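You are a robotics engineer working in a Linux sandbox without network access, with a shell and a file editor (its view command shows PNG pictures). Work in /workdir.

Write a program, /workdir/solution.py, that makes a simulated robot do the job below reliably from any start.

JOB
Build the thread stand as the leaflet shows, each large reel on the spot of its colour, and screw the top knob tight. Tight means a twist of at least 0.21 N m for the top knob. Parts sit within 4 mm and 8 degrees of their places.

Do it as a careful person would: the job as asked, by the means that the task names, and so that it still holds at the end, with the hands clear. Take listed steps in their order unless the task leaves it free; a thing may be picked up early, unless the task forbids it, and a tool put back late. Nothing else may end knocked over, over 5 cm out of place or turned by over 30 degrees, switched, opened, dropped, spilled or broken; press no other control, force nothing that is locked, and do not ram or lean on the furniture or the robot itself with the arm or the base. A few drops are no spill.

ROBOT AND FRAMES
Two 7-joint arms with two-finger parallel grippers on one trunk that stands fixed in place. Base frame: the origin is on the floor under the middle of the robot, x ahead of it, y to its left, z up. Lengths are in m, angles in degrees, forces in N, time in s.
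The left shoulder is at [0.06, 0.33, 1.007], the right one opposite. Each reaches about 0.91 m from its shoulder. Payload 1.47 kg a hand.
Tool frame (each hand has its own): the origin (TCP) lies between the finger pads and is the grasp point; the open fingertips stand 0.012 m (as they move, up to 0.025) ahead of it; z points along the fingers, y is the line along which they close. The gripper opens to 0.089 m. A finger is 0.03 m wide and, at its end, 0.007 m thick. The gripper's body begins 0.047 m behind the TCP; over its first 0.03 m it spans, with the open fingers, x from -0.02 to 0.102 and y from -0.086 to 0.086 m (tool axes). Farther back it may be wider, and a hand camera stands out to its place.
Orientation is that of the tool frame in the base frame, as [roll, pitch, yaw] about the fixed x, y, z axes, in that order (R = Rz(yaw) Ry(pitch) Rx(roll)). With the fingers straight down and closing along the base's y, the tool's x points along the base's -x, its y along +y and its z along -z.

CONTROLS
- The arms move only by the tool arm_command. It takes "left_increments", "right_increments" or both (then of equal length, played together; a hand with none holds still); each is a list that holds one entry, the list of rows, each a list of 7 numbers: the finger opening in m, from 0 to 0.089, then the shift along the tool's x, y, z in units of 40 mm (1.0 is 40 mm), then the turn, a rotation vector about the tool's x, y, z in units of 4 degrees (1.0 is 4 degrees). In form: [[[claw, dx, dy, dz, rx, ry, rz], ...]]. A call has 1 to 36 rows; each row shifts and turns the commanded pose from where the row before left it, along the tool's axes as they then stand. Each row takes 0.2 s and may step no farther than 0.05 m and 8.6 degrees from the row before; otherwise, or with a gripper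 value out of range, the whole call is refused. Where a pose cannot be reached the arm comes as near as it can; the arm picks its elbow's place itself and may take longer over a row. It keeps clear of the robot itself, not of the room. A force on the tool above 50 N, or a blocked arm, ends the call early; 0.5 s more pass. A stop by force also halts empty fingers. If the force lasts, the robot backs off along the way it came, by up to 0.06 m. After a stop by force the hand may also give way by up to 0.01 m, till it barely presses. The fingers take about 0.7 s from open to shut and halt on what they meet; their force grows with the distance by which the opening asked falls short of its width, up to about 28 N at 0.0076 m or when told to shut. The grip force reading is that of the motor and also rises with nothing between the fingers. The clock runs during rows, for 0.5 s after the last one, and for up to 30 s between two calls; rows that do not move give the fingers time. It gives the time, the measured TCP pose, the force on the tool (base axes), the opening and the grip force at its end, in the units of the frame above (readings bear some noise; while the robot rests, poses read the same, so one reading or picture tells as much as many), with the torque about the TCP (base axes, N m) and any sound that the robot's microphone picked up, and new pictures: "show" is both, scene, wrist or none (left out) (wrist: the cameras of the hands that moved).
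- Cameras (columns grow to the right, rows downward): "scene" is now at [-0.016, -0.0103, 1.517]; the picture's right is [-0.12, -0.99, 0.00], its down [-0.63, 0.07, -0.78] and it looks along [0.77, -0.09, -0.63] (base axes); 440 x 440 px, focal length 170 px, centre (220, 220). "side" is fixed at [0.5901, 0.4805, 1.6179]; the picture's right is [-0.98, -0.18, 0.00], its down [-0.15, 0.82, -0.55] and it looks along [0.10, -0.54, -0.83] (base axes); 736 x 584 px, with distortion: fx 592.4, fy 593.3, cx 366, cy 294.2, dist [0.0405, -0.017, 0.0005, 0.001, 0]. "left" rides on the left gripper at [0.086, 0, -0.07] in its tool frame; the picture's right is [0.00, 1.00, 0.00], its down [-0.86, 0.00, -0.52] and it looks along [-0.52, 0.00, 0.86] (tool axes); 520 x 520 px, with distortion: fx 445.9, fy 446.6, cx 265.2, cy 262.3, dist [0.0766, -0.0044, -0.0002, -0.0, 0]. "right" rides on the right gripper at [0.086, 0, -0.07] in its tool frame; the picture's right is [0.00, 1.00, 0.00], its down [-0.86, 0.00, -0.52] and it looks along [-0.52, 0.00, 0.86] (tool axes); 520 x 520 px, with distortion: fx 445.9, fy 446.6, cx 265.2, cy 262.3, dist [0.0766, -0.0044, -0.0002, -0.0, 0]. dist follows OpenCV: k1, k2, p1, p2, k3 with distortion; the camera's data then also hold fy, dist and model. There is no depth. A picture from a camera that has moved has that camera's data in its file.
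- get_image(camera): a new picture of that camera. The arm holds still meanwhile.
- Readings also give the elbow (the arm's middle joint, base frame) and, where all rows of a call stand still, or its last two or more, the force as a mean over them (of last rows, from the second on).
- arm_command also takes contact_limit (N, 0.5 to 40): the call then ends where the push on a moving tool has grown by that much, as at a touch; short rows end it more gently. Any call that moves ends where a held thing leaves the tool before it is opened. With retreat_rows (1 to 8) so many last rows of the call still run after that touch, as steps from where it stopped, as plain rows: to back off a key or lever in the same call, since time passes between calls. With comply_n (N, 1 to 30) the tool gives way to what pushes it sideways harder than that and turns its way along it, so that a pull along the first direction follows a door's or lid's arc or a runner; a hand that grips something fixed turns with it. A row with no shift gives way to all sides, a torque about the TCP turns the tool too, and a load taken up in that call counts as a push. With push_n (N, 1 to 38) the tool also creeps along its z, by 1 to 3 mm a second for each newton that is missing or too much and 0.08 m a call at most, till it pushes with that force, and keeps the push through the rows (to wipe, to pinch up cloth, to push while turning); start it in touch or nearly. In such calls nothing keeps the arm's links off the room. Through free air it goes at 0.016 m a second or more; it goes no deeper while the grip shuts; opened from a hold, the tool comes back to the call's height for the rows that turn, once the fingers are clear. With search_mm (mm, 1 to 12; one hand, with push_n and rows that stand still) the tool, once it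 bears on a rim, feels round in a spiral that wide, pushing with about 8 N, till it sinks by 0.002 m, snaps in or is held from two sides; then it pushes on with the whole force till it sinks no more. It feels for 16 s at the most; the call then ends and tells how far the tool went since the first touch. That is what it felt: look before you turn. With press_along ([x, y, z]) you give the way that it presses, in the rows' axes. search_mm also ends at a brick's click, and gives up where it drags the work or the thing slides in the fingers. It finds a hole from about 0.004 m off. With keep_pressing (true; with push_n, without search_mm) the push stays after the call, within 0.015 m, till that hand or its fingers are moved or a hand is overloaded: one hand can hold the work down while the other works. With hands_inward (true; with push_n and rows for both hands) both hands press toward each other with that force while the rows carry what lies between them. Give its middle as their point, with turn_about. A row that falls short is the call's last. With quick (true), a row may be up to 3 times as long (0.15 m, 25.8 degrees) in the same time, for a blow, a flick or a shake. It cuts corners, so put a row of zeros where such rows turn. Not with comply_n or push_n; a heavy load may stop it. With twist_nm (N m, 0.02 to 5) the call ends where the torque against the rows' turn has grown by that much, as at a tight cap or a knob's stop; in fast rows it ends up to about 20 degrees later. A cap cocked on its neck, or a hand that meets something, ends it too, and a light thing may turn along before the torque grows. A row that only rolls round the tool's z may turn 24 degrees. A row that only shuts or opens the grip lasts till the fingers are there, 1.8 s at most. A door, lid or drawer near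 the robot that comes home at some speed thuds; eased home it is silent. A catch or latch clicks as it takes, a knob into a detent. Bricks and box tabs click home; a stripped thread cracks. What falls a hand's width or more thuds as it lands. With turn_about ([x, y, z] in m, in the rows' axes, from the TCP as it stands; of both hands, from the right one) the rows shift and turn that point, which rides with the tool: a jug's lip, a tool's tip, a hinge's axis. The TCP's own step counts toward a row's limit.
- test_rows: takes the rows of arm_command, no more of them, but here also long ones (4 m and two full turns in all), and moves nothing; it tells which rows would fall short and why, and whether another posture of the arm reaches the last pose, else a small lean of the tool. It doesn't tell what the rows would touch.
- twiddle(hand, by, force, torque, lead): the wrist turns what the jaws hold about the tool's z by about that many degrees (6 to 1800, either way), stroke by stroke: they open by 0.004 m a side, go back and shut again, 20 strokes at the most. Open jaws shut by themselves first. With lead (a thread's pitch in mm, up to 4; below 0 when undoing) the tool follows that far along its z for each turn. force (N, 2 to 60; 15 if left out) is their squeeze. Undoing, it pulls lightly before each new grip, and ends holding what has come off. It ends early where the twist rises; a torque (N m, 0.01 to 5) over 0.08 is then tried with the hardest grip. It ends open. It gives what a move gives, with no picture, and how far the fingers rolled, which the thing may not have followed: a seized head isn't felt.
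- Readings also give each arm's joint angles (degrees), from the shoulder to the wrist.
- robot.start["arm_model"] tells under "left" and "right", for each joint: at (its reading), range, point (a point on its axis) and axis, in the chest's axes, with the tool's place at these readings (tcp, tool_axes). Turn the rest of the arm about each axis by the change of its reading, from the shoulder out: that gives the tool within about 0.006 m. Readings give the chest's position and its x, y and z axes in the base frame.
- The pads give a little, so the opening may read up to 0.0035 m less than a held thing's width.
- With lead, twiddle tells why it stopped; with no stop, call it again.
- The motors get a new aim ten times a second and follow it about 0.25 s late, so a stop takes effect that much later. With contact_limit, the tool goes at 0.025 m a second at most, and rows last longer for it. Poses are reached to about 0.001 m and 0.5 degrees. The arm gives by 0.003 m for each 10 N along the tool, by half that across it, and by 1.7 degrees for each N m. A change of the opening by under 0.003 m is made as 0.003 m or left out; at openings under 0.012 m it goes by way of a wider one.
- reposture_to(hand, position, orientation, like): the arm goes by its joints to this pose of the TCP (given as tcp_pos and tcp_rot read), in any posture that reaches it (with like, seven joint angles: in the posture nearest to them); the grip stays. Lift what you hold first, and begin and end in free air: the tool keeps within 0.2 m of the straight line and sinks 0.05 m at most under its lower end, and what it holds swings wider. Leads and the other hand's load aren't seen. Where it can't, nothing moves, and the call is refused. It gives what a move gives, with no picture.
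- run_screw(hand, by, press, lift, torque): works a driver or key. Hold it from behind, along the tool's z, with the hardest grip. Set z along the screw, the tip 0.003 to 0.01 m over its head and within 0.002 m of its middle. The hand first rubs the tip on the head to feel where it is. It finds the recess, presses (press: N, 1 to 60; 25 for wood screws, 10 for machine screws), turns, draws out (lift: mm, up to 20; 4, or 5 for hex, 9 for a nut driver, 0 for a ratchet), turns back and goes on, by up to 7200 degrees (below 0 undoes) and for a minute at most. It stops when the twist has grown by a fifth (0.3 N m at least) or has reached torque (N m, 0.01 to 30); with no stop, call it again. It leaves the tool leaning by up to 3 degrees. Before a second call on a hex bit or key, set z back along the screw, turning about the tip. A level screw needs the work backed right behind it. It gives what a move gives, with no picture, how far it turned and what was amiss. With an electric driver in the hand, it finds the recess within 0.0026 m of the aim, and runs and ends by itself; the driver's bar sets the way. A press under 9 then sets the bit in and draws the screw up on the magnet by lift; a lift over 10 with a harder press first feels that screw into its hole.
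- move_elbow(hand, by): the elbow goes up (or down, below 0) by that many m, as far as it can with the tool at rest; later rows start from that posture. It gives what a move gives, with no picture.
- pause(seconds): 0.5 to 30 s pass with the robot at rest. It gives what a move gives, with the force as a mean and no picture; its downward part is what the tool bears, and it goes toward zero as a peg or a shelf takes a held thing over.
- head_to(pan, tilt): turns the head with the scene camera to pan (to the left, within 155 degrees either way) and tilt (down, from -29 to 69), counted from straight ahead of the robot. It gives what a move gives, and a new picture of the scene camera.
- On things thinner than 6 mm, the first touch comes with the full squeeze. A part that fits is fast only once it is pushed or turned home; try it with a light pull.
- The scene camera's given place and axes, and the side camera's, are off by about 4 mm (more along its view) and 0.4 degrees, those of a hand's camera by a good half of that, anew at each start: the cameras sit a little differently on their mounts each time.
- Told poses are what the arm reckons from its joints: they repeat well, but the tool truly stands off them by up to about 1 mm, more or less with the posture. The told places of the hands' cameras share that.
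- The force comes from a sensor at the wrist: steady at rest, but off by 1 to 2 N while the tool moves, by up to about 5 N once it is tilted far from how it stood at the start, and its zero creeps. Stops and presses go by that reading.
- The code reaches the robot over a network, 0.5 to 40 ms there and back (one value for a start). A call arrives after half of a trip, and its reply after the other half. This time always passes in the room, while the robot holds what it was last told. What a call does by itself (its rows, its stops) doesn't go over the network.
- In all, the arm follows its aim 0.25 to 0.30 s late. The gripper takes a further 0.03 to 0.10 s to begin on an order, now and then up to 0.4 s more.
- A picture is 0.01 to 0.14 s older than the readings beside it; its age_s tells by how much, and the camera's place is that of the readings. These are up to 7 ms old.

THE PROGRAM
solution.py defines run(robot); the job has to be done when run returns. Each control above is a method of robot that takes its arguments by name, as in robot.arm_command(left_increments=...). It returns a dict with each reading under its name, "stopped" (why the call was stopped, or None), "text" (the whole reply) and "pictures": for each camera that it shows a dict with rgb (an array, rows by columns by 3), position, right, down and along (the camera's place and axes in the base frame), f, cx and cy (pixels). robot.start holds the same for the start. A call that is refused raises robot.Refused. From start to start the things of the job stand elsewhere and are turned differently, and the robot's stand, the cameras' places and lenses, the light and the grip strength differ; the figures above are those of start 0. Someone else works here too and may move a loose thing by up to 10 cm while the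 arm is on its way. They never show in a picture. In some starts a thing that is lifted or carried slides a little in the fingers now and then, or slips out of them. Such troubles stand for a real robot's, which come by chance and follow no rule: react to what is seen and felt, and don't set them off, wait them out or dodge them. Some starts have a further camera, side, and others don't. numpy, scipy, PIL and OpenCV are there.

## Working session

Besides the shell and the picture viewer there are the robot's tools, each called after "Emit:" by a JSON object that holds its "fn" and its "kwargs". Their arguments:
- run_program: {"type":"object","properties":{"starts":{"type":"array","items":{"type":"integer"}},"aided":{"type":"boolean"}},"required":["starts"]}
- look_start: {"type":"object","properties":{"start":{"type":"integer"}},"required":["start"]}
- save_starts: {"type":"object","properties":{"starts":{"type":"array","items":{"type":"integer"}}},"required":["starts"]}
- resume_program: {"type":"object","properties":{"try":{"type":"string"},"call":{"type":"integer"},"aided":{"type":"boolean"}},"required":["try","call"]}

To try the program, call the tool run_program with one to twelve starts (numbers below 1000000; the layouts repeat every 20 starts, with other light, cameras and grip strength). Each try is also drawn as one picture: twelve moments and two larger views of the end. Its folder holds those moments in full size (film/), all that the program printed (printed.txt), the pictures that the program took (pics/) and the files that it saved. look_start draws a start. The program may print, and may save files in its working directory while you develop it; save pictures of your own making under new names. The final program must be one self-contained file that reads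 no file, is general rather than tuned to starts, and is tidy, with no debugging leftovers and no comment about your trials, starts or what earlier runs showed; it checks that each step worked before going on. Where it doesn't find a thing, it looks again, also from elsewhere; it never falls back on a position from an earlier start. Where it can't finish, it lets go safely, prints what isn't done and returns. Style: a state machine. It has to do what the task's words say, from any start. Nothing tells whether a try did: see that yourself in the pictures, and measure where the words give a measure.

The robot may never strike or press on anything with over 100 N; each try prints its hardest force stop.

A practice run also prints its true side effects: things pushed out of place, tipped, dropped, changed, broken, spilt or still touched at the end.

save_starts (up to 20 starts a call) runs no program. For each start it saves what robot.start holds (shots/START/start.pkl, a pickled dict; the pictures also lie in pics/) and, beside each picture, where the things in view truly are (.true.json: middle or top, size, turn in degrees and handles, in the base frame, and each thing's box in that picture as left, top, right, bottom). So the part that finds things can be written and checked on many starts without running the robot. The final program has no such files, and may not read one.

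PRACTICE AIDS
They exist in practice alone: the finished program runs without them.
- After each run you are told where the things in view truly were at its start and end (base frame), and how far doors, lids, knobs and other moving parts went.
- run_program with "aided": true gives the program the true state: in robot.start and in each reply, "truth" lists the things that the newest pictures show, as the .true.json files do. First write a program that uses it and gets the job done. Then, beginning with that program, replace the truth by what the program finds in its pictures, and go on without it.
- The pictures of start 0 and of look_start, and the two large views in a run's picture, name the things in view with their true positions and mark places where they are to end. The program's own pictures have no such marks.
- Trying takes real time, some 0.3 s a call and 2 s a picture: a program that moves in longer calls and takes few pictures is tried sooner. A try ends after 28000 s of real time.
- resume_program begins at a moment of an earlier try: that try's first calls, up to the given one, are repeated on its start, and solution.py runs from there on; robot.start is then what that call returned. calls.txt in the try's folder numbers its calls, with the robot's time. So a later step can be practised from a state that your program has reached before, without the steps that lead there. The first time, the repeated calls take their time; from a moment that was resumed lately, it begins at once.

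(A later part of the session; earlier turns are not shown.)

```bash
cd /workdir; cat src/c_arms.py; cat src/d_scene.py
```

```text
# ---------------------------------------------------------------- the arms
# A stance of a hand is (x, y, z, heading, tilt): the fingers close level and point tilt degrees out from
# straight down toward the heading, with the camera on that side.

WIDE_OPEN = 89 * MM
CAMERA_PLACE, CAMERA_TILT = np.array([86, 0, -70]) * MM, 31
SHOULDER, FULL_STRETCH = np.array([0.06, 0.33, 0]), 0.640


class Setback(Exception):
    """A step that did not work and can be tried again."""


class Slip(Setback):
    """A part has left the fingers."""


class OutOfReach(Setback):
    """A stance that the arm cannot take after all."""


def tool_axes(stances):
    heading, tilt = np.radians(stances[..., 3]), np.radians(stances[..., 4:])
    ahead = np.stack([np.cos(heading), np.sin(heading), 0 * heading], -1)
    return np.stack([ahead * np.cos(tilt) + UP * np.sin(tilt), np.cross(ahead, UP),
                     ahead * np.sin(tilt) - UP * np.cos(tilt)], -1)


def tool_pose(stance):
    return Pose(stance[:3], tool_axes(stance))


def raised(stance, by):
    return stance + np.multiply.outer(by, (0, 0, 1, 0, 0))


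def hand_balls(gap):
    """Balls (x, y, z, radius) in the tool's frame that together hold the hand, its camera and the wrist."""
    tip, half = fingertip(gap) / MM, gap / 2 / MM
    side = [(x, half + 3.5, tip - 3.5, 4) for x in (-11.5, 0, 11.5)]
    side += [(x, half + 7, tip - back, 7.5) for x in (-8, 8) for back in (17, 28, 38)]
    side += [(0, half + 20, tip - 50, 12), (0, half + 32, tip - 62, 12), (0, min(half + 40, 76), tip - 76, 12)]
    side += [(x, y, -60, 14) for x in (-8, 8) for y in (10, 30)]
    side += [(0, 50, -85, 15), (0, 25, -78, 29), (0, 15, -105, 37), (0, 15, -135, 37), (-51, 8, -92, 12), (-51, 8, -113, 12)]
    middle = [(91, 0, -83, 21), (70, 0, -102, 16), (50, 0, -114, 16)] + [(0, 0, z, 42) for z in range(-170, -290, -35)]
    return np.r_[side, np.array(side) * (1, -1, 1, 1), middle] * MM


class Linkage:
    """An arm's joints.  Rows turn them by the least steps that serve, which can wind them up to their stops."""

    def __init__(self, model, chest):
        self.points, self.axes = np.add(model['point'], chest), unit(model['axis'])
        self.home, self.ranges = np.array(model['at']), np.array(model['range'])
        self.tool = Pose(np.add(model['tcp'], chest), np.transpose(model['tool_axes']))

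    def toward(self, joints, goal):
        """The joint angles after one step toward this pose of the tool."""
        links = [Pose(np.zeros(3))]
        turns = Rotation.from_rotvec(self.axes * (joints - self.home)[:, None], degrees=True).as_matrix()
        for point, R in zip(self.points, turns):
            links.append(links[-1] @ Pose(point - R @ point, R))
        tool = links[-1] @ self.tool
        axes = [link.R @ axis for link, axis in zip(links, self.axes)]
        levers = [tool.p - link.carry(point) for link, point in zip(links, self.points)]
        jacobian = np.c_[np.cross(axes, levers), axes]
        off = np.r_[goal.p - tool.p, Rotation.from_matrix(goal.R @ tool.R.T).as_rotvec()]
        step = np.degrees(jacobian @ np.linalg.solve(jacobian.T @ jacobian + 1e-6 * np.eye(6), off))
        return joints + step * min(1, 20 / (np.abs(step).max() + 1e-9))

    def solve(self, joints, stance):
        """The joint angles, near these, that give this stance."""
        for _ in range(10):
            joints = self.toward(joints, tool_pose(stance))
        return joints

    def strain(self, joints, path):
        """A cost for how fast, how far and how near to their stops the joints turn along these stances."""
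        joints = self.solve(joints, path[0])
        course = [joints]
        for a, b in zip(path, path[1:]):
            count = int(max(length((b - a)[:3]) / (15 * MM), length((b - a)[3:]) / 4)) + 1
            for stance in np.linspace(a, b, count + 1)[1:]:
                course.append(self.toward(course[-1], tool_pose(stance)))
        room = np.minimum(course - self.ranges[:, 0], self.ranges[:, 1] - course).min()
        fastest, farthest = np.abs(np.diff(course, axis=0)).max(), np.abs(course - joints)[:, [2, 4]].max()
        return (fastest / 10) ** 2 + (farthest / 80) ** 2 + (max(35 - room, 0) / 8) ** 2


class Arm:
    """One arm: it keeps track of the commanded pose, of what the fingers hold, and of stances that have failed."""

    def __init__(self, robot, side):
        self.robot, self.side, self.reading = robot, side, robot.start
        self.outward = 1 if side == 'left' else -1
        self.shoulder = self.reading['chest position'] + SHOULDER * (1, self.outward, 1)
        self.linkage = Linkage(self.reading['arm_model'][side], self.reading['chest position'])
        self.rest = np.array([0.45, 0.45 * self.outward, 1.1, 0, CAMERA_TILT])
        self.opening, self.mount_errors, self.failed = WIDE_OPEN, [], []
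        self.held = self.grip = None
        self.aim, self.stance = self.pose, np.zeros(5)

    @property
    def pose(self):
        turned_by = Rotation.from_euler('xyz', self.reading[f'{self.side}_tcp_rot'], degrees=True)
        return Pose(np.array(self.reading[f'{self.side}_tcp_pos']), turned_by.as_matrix())

    @property
    def gap(self):
        return self.reading[f'{self.side}_finger_gap']

    @property
    def joints(self):
        return np.array(self.reading[f'{self.side}_joint angles'])

    @property
    def twist(self):
        """The torque with which the hand turns clockwise, seen from above."""
        return self.reading[f'{self.side}_ft_torque'][2]

    @property
    def has_slipped(self):
        return self.gap < 0.6 * self.held.shape.grip

    @property
    def resting(self):
        return length(self.stance[:3] - self.rest[:3]) < 0.03

    def stance_of(self, pose):
        heading = self.stance[3] + wrap(bearing(pose.R[:, 1]) + 90 - self.stance[3])
        return np.r_[pose.p, heading, bearing((-pose.R[2, 2], pose.R[2, 0]))]

    def wrist(self, stances):
        """The middle of the wrist, turned as near to the shoulder as it can be."""
        along = tool_axes(stances)[..., 2]
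        behind = stances[..., :3] - 0.247 * along
        inward = self.shoulder - behind
        return behind + 0.076 * unit(inward - (inward * along).sum(-1, keepdims=True) * along)

    def stretch(self, stances):
        return np.linalg.norm(self.wrist(stances) - self.shoulder, axis=-1)

    def upright(self, stance):
        """Joint angles that have the arm in the upright plane toward this stance."""
        return np.array([-self.outward * bearing(self.wrist(stance) - self.shoulder), 15, 0, 100, 0, 40, 0])

    def take_note(self, reply, aim=None):
        """Keeps a reply; without an aim, the commanded pose is the measured one."""
        self.reading = reply
        self.aim = aim or self.pose
        self.stance = self.stance_of(self.aim)
        if self.held:
            self.held.pose = self.pose @ self.grip
            if self.has_slipped:
                raise Slip(f'the {self.held.kind} slipped out of the {self.side} hand')

    def command(self, poses, **options):
        """Plays one row for each pose; returns why the call was stopped, if it was."""
        steps = [a.inverse() @ b for a, b in zip([self.aim, *poses], poses)]
        rows = [[float(n) for n in (self.opening, *step.p / 0.04, *Rotation.from_matrix(step.R).as_rotvec(degrees=True) / 4)]
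                for step in steps]
        increments = {f'{self.side}_increments': [rows]}
        if not options and (len(poses) > 6 or length(poses[-1].p - self.aim.p) > 0.03):
            if 'fall short' in self.robot.test_rows(**increments)['text']:
                raise OutOfReach(f'the {self.side} arm cannot go that way')
        reply = self.robot.arm_command(**increments, **options)
        self.take_note(reply, None if reply['stopped'] or options.keys() - {'contact_limit'} else poses[-1])
        return reply['stopped']

    def follow(self, path, step=30 * MM, **options):
        """Goes through these stances, with a halt at each sharp corner; returns why it stopped early, if it did."""
        poses, course = [], None
        for a, b in zip([self.stance, *path], path):
            if length((b - a)[:3]) > 4 * MM:
                poses += [tool_pose(a)] * 2 * (course is not None and angle_between(course, (b - a)[:3]) > 50)
                course = (b - a)[:3]
            count = int(max(length((b - a)[:3]) / step, length((b - a)[3:]) / 7.5) + 0.999) or 1
            poses += [tool_pose(stance) for stance in np.linspace(a, b, count + 1)[1:]]
        rows = 36 if abs(path[-1][3] - self.stance[3]) < 160 else 20    # less than half a turn in one call
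        for first in range(0, len(poses), rows):
            stopped = self.command(poses[first:first + rows], **options)
            if stopped:
                return stopped
        return None

    def move(self, path, step=30 * MM):
        """Goes through these stances in free air, and makes sure that it has arrived."""
        for _ in range(2):
            if self.follow([*path, path[-1]], step):
                raise Setback(f'the {self.side} hand met something on its way')
            if length(self.pose.p - self.aim.p) < 2.5 * MM and angle_between(self.pose.axis, self.aim.axis) < 1.2:
                return
            self.take_note(self.reading)
            path = path[-1:]
        raise OutOfReach(f'the {self.side} hand did not arrive')

    def nudge(self, stance, within):
        """Makes the measured stance this one, nearby."""
        for _ in range(2):
            off = stance - self.stance_of(self.pose)
            if length(off[:2]) < within and abs(off[2]) < 1.5 * MM and length(off[3:]) < 0.4:
                return
            self.move([self.stance + off], 10 * MM)

    def draw_back(self):
        """Goes a little way up and toward the shoulder, unless it touches something."""
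        self.follow([self.stance + 20 * MM * np.r_[unit((self.shoulder - self.stance[:3])[:2]), 1, 0, 0]], contact_limit=4)

    def descend(self, by, force=4):
        """Goes straight down, in one call, until it touches something; returns whether it did."""
        return self.follow([raised(self.stance, -by)], max(5 * MM, by / 35), contact_limit=force)

    def feel_in(self, radius, force):
        """Presses down and feels round in a spiral until what it holds sinks."""
        down = [float(n) for n in -self.aim.R[2]]
        self.command([self.aim] * 2, push_n=force, search_mm=radius / MM, press_along=down)

    def roll(self, by, step, **options):
        """Turns clockwise about the line of the fingers; returns why it stopped early, if it did."""
        turns = np.arange(step, by + step / 2, step)
        return self.command([self.aim @ Pose(np.zeros(3), turn('z', angle)) for angle in turns], **options)

    def twiddle(self, by, lead, torque):
        """Screws down what lies between the fingers, stroke by stroke; returns why it stopped early, if it did."""
        reply = self.robot.twiddle(hand=self.side, by=by, lead=lead / MM, torque=torque)
        self.take_note(reply)
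        self.opening = self.gap
        return reply['stopped']

    def set_fingers(self, opening):
        self.opening = min(opening, WIDE_OPEN)
        self.command([self.aim] * 2)

    def hold(self, thing):
        self.held, self.grip = thing, self.pose.inverse() @ thing.pose

    def let_go(self, play=12 * MM):
        self.held = None
        self.set_fingers(self.gap + play)

    def reposture(self, stance):
        """Goes by the joints to this stance, with the arm in an upright plane; rows alone let the elbow wander."""
        angles = Rotation.from_matrix(tool_axes(stance)).as_euler('xyz', degrees=True)
        reply = self.robot.reposture_to(hand=self.side, position=stance[:3].tolist(), orientation=angles.tolist(),
                                        like=self.linkage.solve(self.upright(stance), stance).tolist())
        self.stance = stance
        self.take_note(reply)
        if reply['stopped']:
            raise Setback(f'the {self.side} hand met something on its way')

    def look(self):
        """A new view.  The first few with the fingers wide open also tell how the camera sits on its mount."""
        picture = self.robot.get_image(camera=self.side)['pictures'][self.side]
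        if self.gap > WIDE_OPEN - 0.6 * MM and len(self.mount_errors) < 3:
            error = View(picture, self.pose, self.gap, np.zeros(3)).mount_error()
            self.mount_errors += [] if error is None else [error]
        return View(picture, self.pose, self.gap, np.median(self.mount_errors or [np.zeros(3)], axis=0))


# ---------------------------------------------------------------- what is where

@dataclass(eq=False)
class Seat:
    """A place on the stand: the part that belongs there, the part that carries it, and where on that."""
    name: str
    kind: str
    carrier: str
    at: np.ndarray
    tip: float

    @property
    def on_post(self):
        return not self.at[:2].any()


COLUMN_TOP = BASE_TOP + SHAPES['column'].height
HUB_TOP = COLUMN_TOP + SHAPES['tier'].height
CUSHION_TOP = HUB_TOP + SHAPES['cushion'].height
LEAFLET = [
    [Seat(f'{colour} reel', colour, 'base', np.r_[at, BASE_TOP], BASE_PEG_TOP) for colour, at in SPOTS.items()],
    [Seat('column', 'column', 'base', UP * BASE_TOP, STUD_TOP)],
    [Seat('upper tier', 'tier', 'base', UP * COLUMN_TOP, STUD_TOP)],
    [Seat(f'small reel {i + 1}', 'small', 'tier', np.r_[at, TIER_TOP], TIER_PEG_TOP) for i, at in enumerate(TIER_PEGS)],
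    [Seat('pincushion', 'cushion', 'base', UP * HUB_TOP, STUD_TOP)],
    [Seat('top knob', 'knob', 'base', UP * CUSHION_TOP, STUD_TOP)],
]


class Scene:
    """The parts as they were last seen."""

    def __init__(self):
        self.things, self.level, self.outline = [], None, np.zeros((0, 2), np.float32)
        self.last_seen, self.phantoms, self.felt_levels = {}, [], []

    def one(self, kind):
        return next((thing for thing in self.things if thing.kind == kind), None)

    def others(self, *things):
        return [other for other in self.things if other not in things]

    @property
    def base(self):
        return self.one('base')

    @property
    def stand(self):
        return [thing for thing in self.things if thing.seat or thing.kind == 'base']

    @property
    def loose(self):
        return self.others(*self.stand)

    @property
    def missing(self):
        kinds = list(KIT)
        for thing in self.others(self.base):
            kinds.remove(thing.kind)
        return kinds

    def open_seats(self):
        """The seats still to be filled, for each step of the leaflet that is not done."""
        taken = [thing.seat for thing in self.things]
        return [seats for seats in ([seat for seat in step if seat not in taken] for step in LEAFLET) if seats]

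    def seat_pose(self, seat):
        return self.one(seat.carrier).pose @ Pose(seat.at)

    def take_seat(self, thing):
        """Returns whether a loose part sits on a seat of its own in the leaflet's next step, and if so notes that.
        The knob has its seat only once it is tight."""
        top = UP * thing.shape.height
        for seat in self.open_seats()[0] * (thing.kind != 'knob'):
            place = self.seat_pose(seat)
            off = thing.pose.carry(top) - place.carry(top)
            if seat.kind == thing.kind and length(off[:2]) < 4 * MM and abs(off[2]) < 6 * MM and thing.tilt < 8:
                thing.pose, thing.seat = Pose(place.p + off * (1, 1, 0), turn('z', thing.pose.yaw)), seat
                print(f'The {seat.name} is in place.')
        return bool(thing.seat)

    def stands(self, thing):
        return thing.tilt < 10 and abs(thing.pose.p[2] - self.level) < 4 * MM

    def add(self, things):
        """Notes new things; those that stand on the board show how far it goes at least."""
        self.things += things
        for thing in things:
            if self.stands(thing):
                self.widen_board(thing.pose.p[:2] + polar(thing.shape.radius, np.arange(0, 360, 30)))

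    def widen_board(self, places):
        self.outline = cv2.convexHull(np.r_[self.outline, places].astype(np.float32))[:, 0]

    def trace_board(self, view):
        """Adds to the known part of the board what joins it in the view and has its colour."""
        steps = np.arange(-0.3, 0.3, 4 * MM)
        places = view.on_plane(view.centre, self.level) + np.stack(np.meshgrid(steps, steps, 0), -1)[:, :, 0]
        pixels = view.project(places)
        known = view.inside(pixels) & (np.apply_along_axis(self.inland, 2, places) > 0)
        if known.sum() > 2000:
            colours = tint(view.sample(view.image, pixels))
            alike = view.inside(pixels) & (np.linalg.norm(colours - np.median(colours[known], axis=0), axis=2) < 0.03)
            patches = cv2.connectedComponents(cv2.erode(alike.astype(np.uint8), np.ones((3, 3))))[1]
            self.widen_board(places[np.isin(patches, patches[known & (patches > 0)])][:, :2])

    def forget(self, thing):
        self.things.remove(thing)
        self.last_seen[thing.kind] = thing.middle

    def dismiss(self, thing):
        """Forgets a thing that may never have been there.  One that stood on the board has more likely been moved."""
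        self.phantoms.append(thing.middle[:2])
        if self.stands(thing):
            self.forget(thing)
        else:
            self.things.remove(thing)

    def plausible(self, xy):
        """Whether a part seen here is in reach, and not where two such sightings have come to nothing."""
        in_reach = length((xy[0], abs(xy[1])) - SHOULDER[:2]) < 0.92
        return in_reach and sum(length(xy - at) < 20 * MM for at in self.phantoms) < 2

    def inland(self, xy):
        """How far this place lies inside the part of the board that is known to be there."""
        return cv2.pointPolygonTest(self.outline, (float(xy[0]), float(xy[1])), True)

    def room(self, xy, things):
        """How far these places are from the nearest of these things."""
        pillars = np.concatenate([thing.pillars() for thing in things] + [[(9, 9, 0, 0)]])
        return (np.linalg.norm(xy[..., None, :] - pillars[:, :2], axis=-1) - pillars[:, 3]).min(-1)

    def relevel(self, by):
        """Takes in a touch by which the board, with all that is on it, lies this much higher than was thought."""
        self.felt_levels = (self.felt_levels or [self.level]) + [self.level + by]
        change = np.median(self.felt_levels) - self.level
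        self.level += change
        for thing in self.things:
            thing.pose = thing.pose.shifted(change * UP)

    def move_stand(self, old, new):
        """Shifts and turns the whole stand on the board as one of its parts went from the old pose to the new."""
        R = turn('z', new.yaw - old.yaw)
        change = Pose(np.r_[new.p[:2], old.p[2]] - R @ old.p, R)
        for thing in self.stand:
            thing.pose = change @ thing.pose

    def track_stand(self, view, reach=6 * MM, yaw=4):
        """Measures the stand anew; True if it shows, False if it should but doesn't, None if it is out of view."""
        marks = [thing for thing in self.stand if thing.kind == 'tier'] + [self.base]
        mark = next((mark for mark in marks if len(view.edges(mark, self.others(mark), 4)[0].points) > 60), None)
        if not mark:
            return None
        old = mark.pose
        self.move_stand(old, view.slide(mark, self.others(mark), reach, yaw))
        fit = view.fit(mark, self.others(mark), 3 * MM, (1.5 * MM, 0.2, 3))
        shows = fit.score > 0.5 and fit.support > 35
        self.move_stand(mark.pose, fit.pose if shows else old)
        return shows

    def track_stud(self, view):
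        """Measures the stand by the bright top of its stud; returns whether that shows."""
        base = self.base
        fit = view.fit(Thing('stud', base.pose), self.others(base), 5 * MM, (0.5 * MM, 0.05, 0.05))
        if fit.score > 0.8:
            self.move_stand(base.pose, fit.pose)
        return fit.score > 0.8

    def track_loose(self, view, held=None):
        """Measures the loose things in view anew, and forgets those that are no longer where they were."""
        for thing in self.loose:
            if thing is held or not view.inside(view.project(thing.middle)):
                continue
            if angle_between(view.eye - thing.middle, UP) > 50:
                continue
            fit = view.fit(thing, self.others(thing), 6 * MM, (0.3 * MM, 0.2, 5))
            if fit.in_view > 0.7 and fit.score - 2 * view.discolour(Thing(thing.kind, fit.pose), self.others(thing)) < 0.27:
                self.forget(thing)
            elif fit.in_view > 0.5 and fit.score > 0.55:
                thing.pose = fit.pose

    def verify(self, view, thing):
        """Measures a toppled part in a close view.  It lies flat on the board unless the view says otherwise."""
        others, axis = self.others(thing), thing.pose.axis
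        fit = view.fit(thing, others, 10 * MM, (3 * MM, 8, 10))
        flat = Thing.resting(thing.kind, thing.middle[:2], self.level, swing(axis, axis * (1, 1, 0)) @ thing.pose.R)
        flat = view.fit(flat, others, 10 * MM, (MM, 1, 10))
        fit = flat if flat.score > fit.score - 0.03 else fit
        seen = Thing(thing.kind, fit.pose)
        if fit.score > 0.5 and view.has_its_colour(seen, others):
            thing.pose = view.way_up(seen, others)
        elif fit.in_view > 0.6:
            self.dismiss(thing)

    def discover(self, view, postures):
        """Adds the missing parts that stand on the board, then those that have fallen into one of these postures."""
        def search(x, y, level, radius, group):
            return [level], group, lambda xy: length(xy - (x, y)) < radius and self.plausible(xy)

        finder, board = Finder(view, self.things), (0, 0, self.level, np.inf)
        self.add(finder.find(self.missing, [search(*board, Finder.UPRIGHT)], (MM, 0.3, 5)))
        self.trace_board(view)
        tops = [top for thing in self.things if thing.tilt < 10 and thing.kind not in REELS for top in thing.pillars()]
        shelves = [board, (0, 0, self.level - 10 * MM, np.inf)] + [top for top in tops if top[3] > 0.05]
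        searches = [search(*shelf, group) for shelf in shelves for group in postures]
        searches += [search(*top, Finder.UPRIGHT) for top in tops if postures and 8 * MM < top[3] < 0.05]
        self.things += finder.find(self.missing, searches, (3 * MM, 4, 10))
```

```bash
cd /workdir; ls runs | tail -14; ls runs/013_start133 | head -20
```

```text
012_start122
012_start123
013_start124
013_start125
013_start126
013_start127
013_start128
013_start129
013_start130
013_start131
013_start132
013_start133
013_start134
013_start135
calls.txt
film
film.png
log.txt
p0004_find_base.pkl
p0006_find_base.pkl
p0008_survey.pkl
p0010_survey.pkl
p0013_survey.pkl
p0019_approach.pkl
p0032_find_stand.pkl
p0038_approach.pkl
p0056_survey.pkl
p0065_approach.pkl
p0072_align.pkl
p0074_align.pkl
p0081_release.pkl
p0090_approach.pkl
p0098_align.pkl
p0105_release.pkl
```

```bash
cd /workdir; cat runs/013_start133/printed.txt | head -40; grep -v "joints allow" runs/013_start133/log.txt | grep -n -E "lower|align|small" | head -80 | cut -c1-220
```

```text
DROP yellow(632.7,-94.0,832.0;t0.0 y-13)
Setback: the yellow slipped out of the right hand
The yellow reel is in place.
The green reel is in place.
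The black reel is in place.
The red reel is in place.
The blue reel is in place.
DRAW base(671.6,-74.4,747.8;t0.0 y-0) base(666.6,110.6,747.8;t0.0 y-0)
DROP column(702.8,-55.5,796.0;t35.2 y32)
Setback: the column slipped out of the right hand
The column is in place.
The upper tier is in place.
The small reel 1 is in place.
The small reel 4 is in place.
The small reel 3 is in place.
No way to go on was found.
Not done: small reel 2, pincushion, top knob
END t1166 calls 530
42:      fit small(605.1,-327.3,748.3;t0.1 y-0) -> (605.1,-327.3,748.3;t0.1 y-0) s0.00 n0 v0.00
91:== align t130 left yellow(648.9,-146.8,832.2;t0.2 y-9) pitch47 -> yellow reel yellow(648.6,-146.2,772.3;t0.0 y-0)
107:== lower t135 left yellow(647.8,-145.0,832.7;t0.3 y-9) pitch47 -> yellow reel yellow(648.0,-145.5,772.3;t0.0 y-0)
114:      fit small(604.2,-206.3,747.9;t0.1 y-0) -> (604.2,-206.3,747.9;t0.1 y-0) s0.00 n0 v0.00
133:== align t164 right green(732.7,-118.7,830.9;t0.2 y0) pitch47 -> green reel green(733.2,-118.6,771.7;t0.0 y-0)
139:== lower t166 right green(733.2,-116.9,831.7;t0.6 y0) pitch47 -> green reel green(733.8,-117.3,771.7;t0.0 y-0)
162:== align t192 left black(650.2,0.1,832.2;t0.2 y-15) pitch47 -> black reel black(649.6,0.4,771.9;t0.0 y-0)
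170:== lower t193 left black(647.8,-1.6,832.1;t0.4 y-15) pitch47 -> black reel black(647.8,-1.5,771.9;t0.0 y-0)
194:== align t225 right red(595.8,-73.2,831.3;t0.3 y-15) pitch35 -> red reel red(596.0,-73.5,771.9;t0.0 y-0)
200:== lower t227 right red(596.5,-73.2,831.4;t0.2 y-15) pitch35 -> red reel red(596.5,-72.9,771.9;t0.0 y-0)
224:== align t256 left blue(734.1,-28.6,831.2;t0.2 y-60) pitch35 -> blue reel blue(733.8,-28.3,771.5;t0.0 y-0)
230:== lower t258 left blue(733.3,-30.0,831.2;t0.4 y-60) pitch35 -> blue reel blue(733.5,-30.0,771.5;t0.0 y-0)
247:      fit small(604.2,-206.3,748.0;t0.1 y-0) -> (604.2,-206.3,748.0;t0.1 y-0) s0.00 n0 v0.00
321:== align t383 right column(692.2,-39.9,759.9;t0.2 y-45) pitch-33 ->  column(691.9,-40.9,747.8;t0.0 y0)
331:== lower t386 right column(692.2,-41.6,759.9;t0.1 y-45) pitch-33 ->  column(691.9,-40.9,747.8;t0.0 y0)
354:== align t412 left column(665.7,111.7,956.3;t0.1 y-30) pitch47 -> column column(666.2,112.9,771.7;t0.0 y-1)
360:== lower t414 left column(665.0,110.2,955.3;t0.4 y-30) pitch47 -> column column(665.6,110.3,771.7;t0.0 y-0)
388:== align t452 right tier(665.6,110.6,956.1;t0.3 y-0) pitch47 -> upper tier tier(665.2,110.3,846.8;t0.0 y-0)
394:== lower t454 right tier(666.4,110.9,955.9;t0.4 y-0) pitch47 -> upper tier tier(666.2,109.8,846.8;t0.0 y-0)
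403:== approach t462 left small(604.2,-206.3,748.1;t0.1 y-0) pitch20 -> small reel 1 small(713.7,109.9,861.8;t0.0 y-0)
410:      fit small(604.4,-267.1,748.0;t0.1 y0) -> (602.9,-263.7,748.1;t0.1 y0) s0.91 n243 v1.00
411:      fit small(604.2,-206.3,748.1;t0.1 y-0) -> (603.3,-203.8,749.0;t0.2 y0) s0.84 n225 v1.00
412:== grasp t475 left small(603.3,-203.8,749.0;t0.2 y0) pitch20 -> small reel 1 small(713.7,109.9,861.8;t0.0 y-0)
416:== carry t480 left small(603.1,-204.0,749.0;t0.3 y0) pitch20 -> small reel 1 small(713.7,109.9,861.8;t0.0 y-0)
418:== align t487 left small(713.9,111.4,915.2;t0.3 y30) pitch20 -> small reel 1 small(713.7,109.9,861.8;t0.0 y-0)
420:      fit small(713.9,111.4,915.2;t0.3 y30) -> (713.6,111.0,915.2;t0.7 y30) s0.56 n140 v0.72
421:      fit small(713.6,111.2,915.1;t0.7 y30) -> (713.5,111.0,915.1;t0.8 y30) s0.58 n144 v0.72
422:      fit small(713.5,111.2,914.9;t0.6 y30) -> (713.5,111.0,915.1;t0.8 y30) s0.57 n142 v0.72
423:      fit small(710.4,112.6,912.8;t3.8 y30) -> (710.5,112.7,912.8;t3.8 y30) s0.52 n136 v0.74
424:      fit small(710.3,112.7,912.6;t3.9 y30) -> (710.4,112.7,912.8;t3.8 y30) s0.52 n136 v0.74
425:      fit small(700.1,115.5,916.6;t22.4 y32) -> (699.3,115.5,916.1;t23.1 y32) s0.51 n100 v0.76
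426:      fit small(699.5,115.3,914.2;t21.8 y32) -> (699.2,115.3,913.8;t21.8 y32) s0.52 n100 v0.76
429:== lower t490 left small(712.6,110.5,915.1;t0.7 y30) pitch20 -> small reel 1 small(712.5,110.9,861.8;t0.0 y0)
431:== release t493 left small(713.0,110.0,863.9;t0.7 y30) pitch20 -> small reel 1 small(712.5,110.9,861.8;t0.0 y0)
437:      fit small(712.5,110.5,861.9;t0.0 y29) -> (712.7,110.8,863.4;t0.4 y29) s0.71 n199 v1.00
438:== choose t496 left small(713.0,110.7,861.9;t0.0 y29) pitch20 -> small reel 1 small(712.5,110.9,861.8;t0.0 y0)
439:== approach t496 left small(602.9,-263.7,748.1;t0.1 y0) pitch35 -> small reel 2 small(665.7,157.7,861.9;t0.0 y-0)
445:      fit small(605.1,-387.3,748.3;t0.0 y0) -> (602.8,-384.2,748.3;t0.0 y-0) s0.78 n144 v0.78
446:      fit small(605.1,-327.3,747.9;t0.1 y-0) -> (602.9,-324.1,748.0;t0.1 y0) s0.91 n217 v1.00
447:      fit small(602.9,-263.7,748.1;t0.1 y0) -> (603.2,-263.9,749.0;t0.1 y0) s0.89 n213 v1.00
448:== grasp t504 left small(603.2,-263.9,749.0;t0.1 y0) pitch35 -> small reel 2 small(665.7,157.7,861.9;t0.0 y-0)
452:== carry t509 left small(603.4,-263.7,749.0;t0.1 y0) pitch35 -> small reel 2 small(665.7,157.7,861.9;t0.0 y-0)
454:== align t517 left small(664.7,157.0,915.4;t0.3 y-15) pitch35 -> small reel 2 small(665.7,157.7,861.9;t0.0 y-0)
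456:      fit small(664.7,157.0,915.4;t0.3 y-15) -> (663.3,158.9,913.5;t1.0 y-15) s0.66 n161 v0.79
457:      fit small(658.1,165.1,911.2;t14.1 y-14) -> (658.2,165.0,911.8;t14.1 y-14) s0.69 n132 v0.77
458:      fit small(658.9,164.5,911.5;t12.5 y-14) -> (658.7,164.6,911.6;t12.9 y-14) s0.71 n134 v0.77
459:      fit small(658.9,164.3,911.5;t12.1 y-14) -> (658.9,164.5,911.6;t12.5 y-14) s0.70 n132 v0.77
460:      fit small(662.6,159.5,902.8;t0.5 y-15) -> (662.6,159.5,903.0;t0.4 y-15) s0.68 n145 v0.79
461:      fit small(659.1,165.4,911.6;t13.6 y-14) -> (659.0,165.3,911.8;t13.7 y-14) s0.71 n138 v0.77
462:      fit small(657.4,167.7,911.5;t18.5 y-13) -> (657.2,166.8,911.9;t17.5 y-13) s0.73 n136 v0.76
467:      fit small(665.3,157.0,914.8;t0.4 y-15) -> (665.5,157.4,914.6;t0.7 y-15) s0.58 n127 v0.80
468:      fit small(660.8,163.4,923.1;t14.0 y-14) -> (660.8,163.3,924.0;t14.2 y-14) s0.66 n127 v0.77
469:      fit small(659.6,165.7,923.9;t18.7 y-13) -> (659.3,165.4,924.3;t18.5 y-13) s0.69 n125 v0.74
470:      fit small(662.3,162.0,923.2;t10.6 y-14) -> (662.2,162.1,923.2;t10.7 y-14) s0.66 n130 v0.75
471:      fit small(661.4,164.0,913.4;t12.6 y-14) -> (661.6,163.9,913.8;t12.5 y-14) s0.67 n112 v0.74
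472:      fit small(665.5,157.4,915.3;t0.4 y-15) -> (665.5,157.3,915.1;t0.4 y-15) s0.60 n128 v0.79
473:      fit small(665.3,157.5,914.9;t0.2 y-15) -> (665.5,157.4,914.7;t0.7 y-15) s0.60 n129 v0.80
476:== lower t523 left small(666.3,157.5,915.0;t0.2 y-15) pitch35 -> small reel 2 small(665.8,157.3,861.9;t0.0 y-0)
479:== release t527 left small(666.7,157.6,880.8;t0.3 y-15) pitch35 -> small reel 2 small(665.8,157.3,861.9;t0.0 y-0)
484:      fit small(666.2,156.2,861.9;t0.0 y-15) -> (666.4,151.5,864.1;t0.0 y-15) s0.12 n17 v0.98
485:== choose t529 left small(666.2,156.2,861.9;t0.0 y-15) pitch35 -> small reel 2 small(665.8,157.3,861.9;t0.0 y-0)
499:      fit small(703.0,119.5,761.9;t90.0 y142) -> (703.0,119.5,761.9;t90.0 y142) s0.00 n0 v0.00
501:== approach t560 right small(602.9,-324.1,748.0;t0.1 y0) pitch35 -> small reel 4 small(664.9,63.2,861.9;t0.0 y-1)
509:      fit small(602.8,-384.2,748.3;t0.0 y-0) -> (603.4,-383.3,748.3;t0.0 y-0) s0.84 n76 v0.37
510:      fit small(602.9,-324.1,748.0;t0.1 y0) -> (603.5,-323.1,748.4;t0.0 y0) s0.90 n202 v1.00
511:== grasp t593 right small(603.5,-323.1,748.4;t0.0 y0) pitch35 -> small reel 4 small(664.9,63.2,861.9;t0.0 y-1)
514:== carry t597 right small(603.5,-322.8,748.4;t0.1 y0) pitch35 -> small reel 4 small(664.9,63.2,861.9;t0.0 y-1)
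516:== align t605 right small(664.5,64.3,916.5;t0.1 y45) pitch35 -> small reel 4 small(664.9,63.2,861.9;t0.0 y-1)
518:      fit small(664.5,64.3,916.5;t0.1 y45) -> (665.3,64.9,915.7;t0.0 y45) s0.68 n168 v0.81
519:      fit small(665.3,64.8,915.6;t0.3 y45) -> (665.3,64.9,915.6;t0.0 y45) s0.67 n167 v0.81
520:      fit small(665.3,64.8,915.8;t0.4 y45) -> (665.3,64.9,915.6;t0.1 y45) s0.68 n168 v0.81
521:      fit small(665.3,64.8,915.5;t0.3 y45) -> (665.3,64.9,915.6;t0.0 y45) s0.67 n166 v0.81
522:      fit small(665.2,64.8,915.5;t0.3 y45) -> (665.3,64.9,915.6;t0.0 y45) s0.68 n168 v0.81
523:      fit small(665.3,64.8,915.4;t0.2 y45) -> (665.3,64.9,915.6;t0.0 y45) s0.69 n171 v0.82
524:      fit small(665.2,64.8,915.4;t0.2 y45) -> (665.3,64.9,915.6;t0.0 y45) s0.68 n169 v0.81
527:== lower t608 right small(666.5,63.7,914.5;t0.0 y45) pitch35 -> small reel 4 small(666.1,63.5,861.9;t0.0 y-0)
529:== release t611 right small(666.9,63.3,862.5;t0.2 y45) pitch35 -> small reel 4 small(666.1,63.5,861.9;t0.0 y-0)
534:      fit small(702.9,119.1,876.9;t87.7 y142) -> (704.7,119.8,876.9;t87.7 y143) s0.71 n117 v0.71
535:      fit small(666.3,63.8,862.1;t0.0 y46) -> (666.9,63.3,862.7;t0.1 y46) s0.70 n161 v0.98
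536:== choose t613 right small(666.9,63.4,862.1;t0.0 y46) pitch35 -> small reel 4 small(666.1,63.5,861.9;t0.0 y-0)
```

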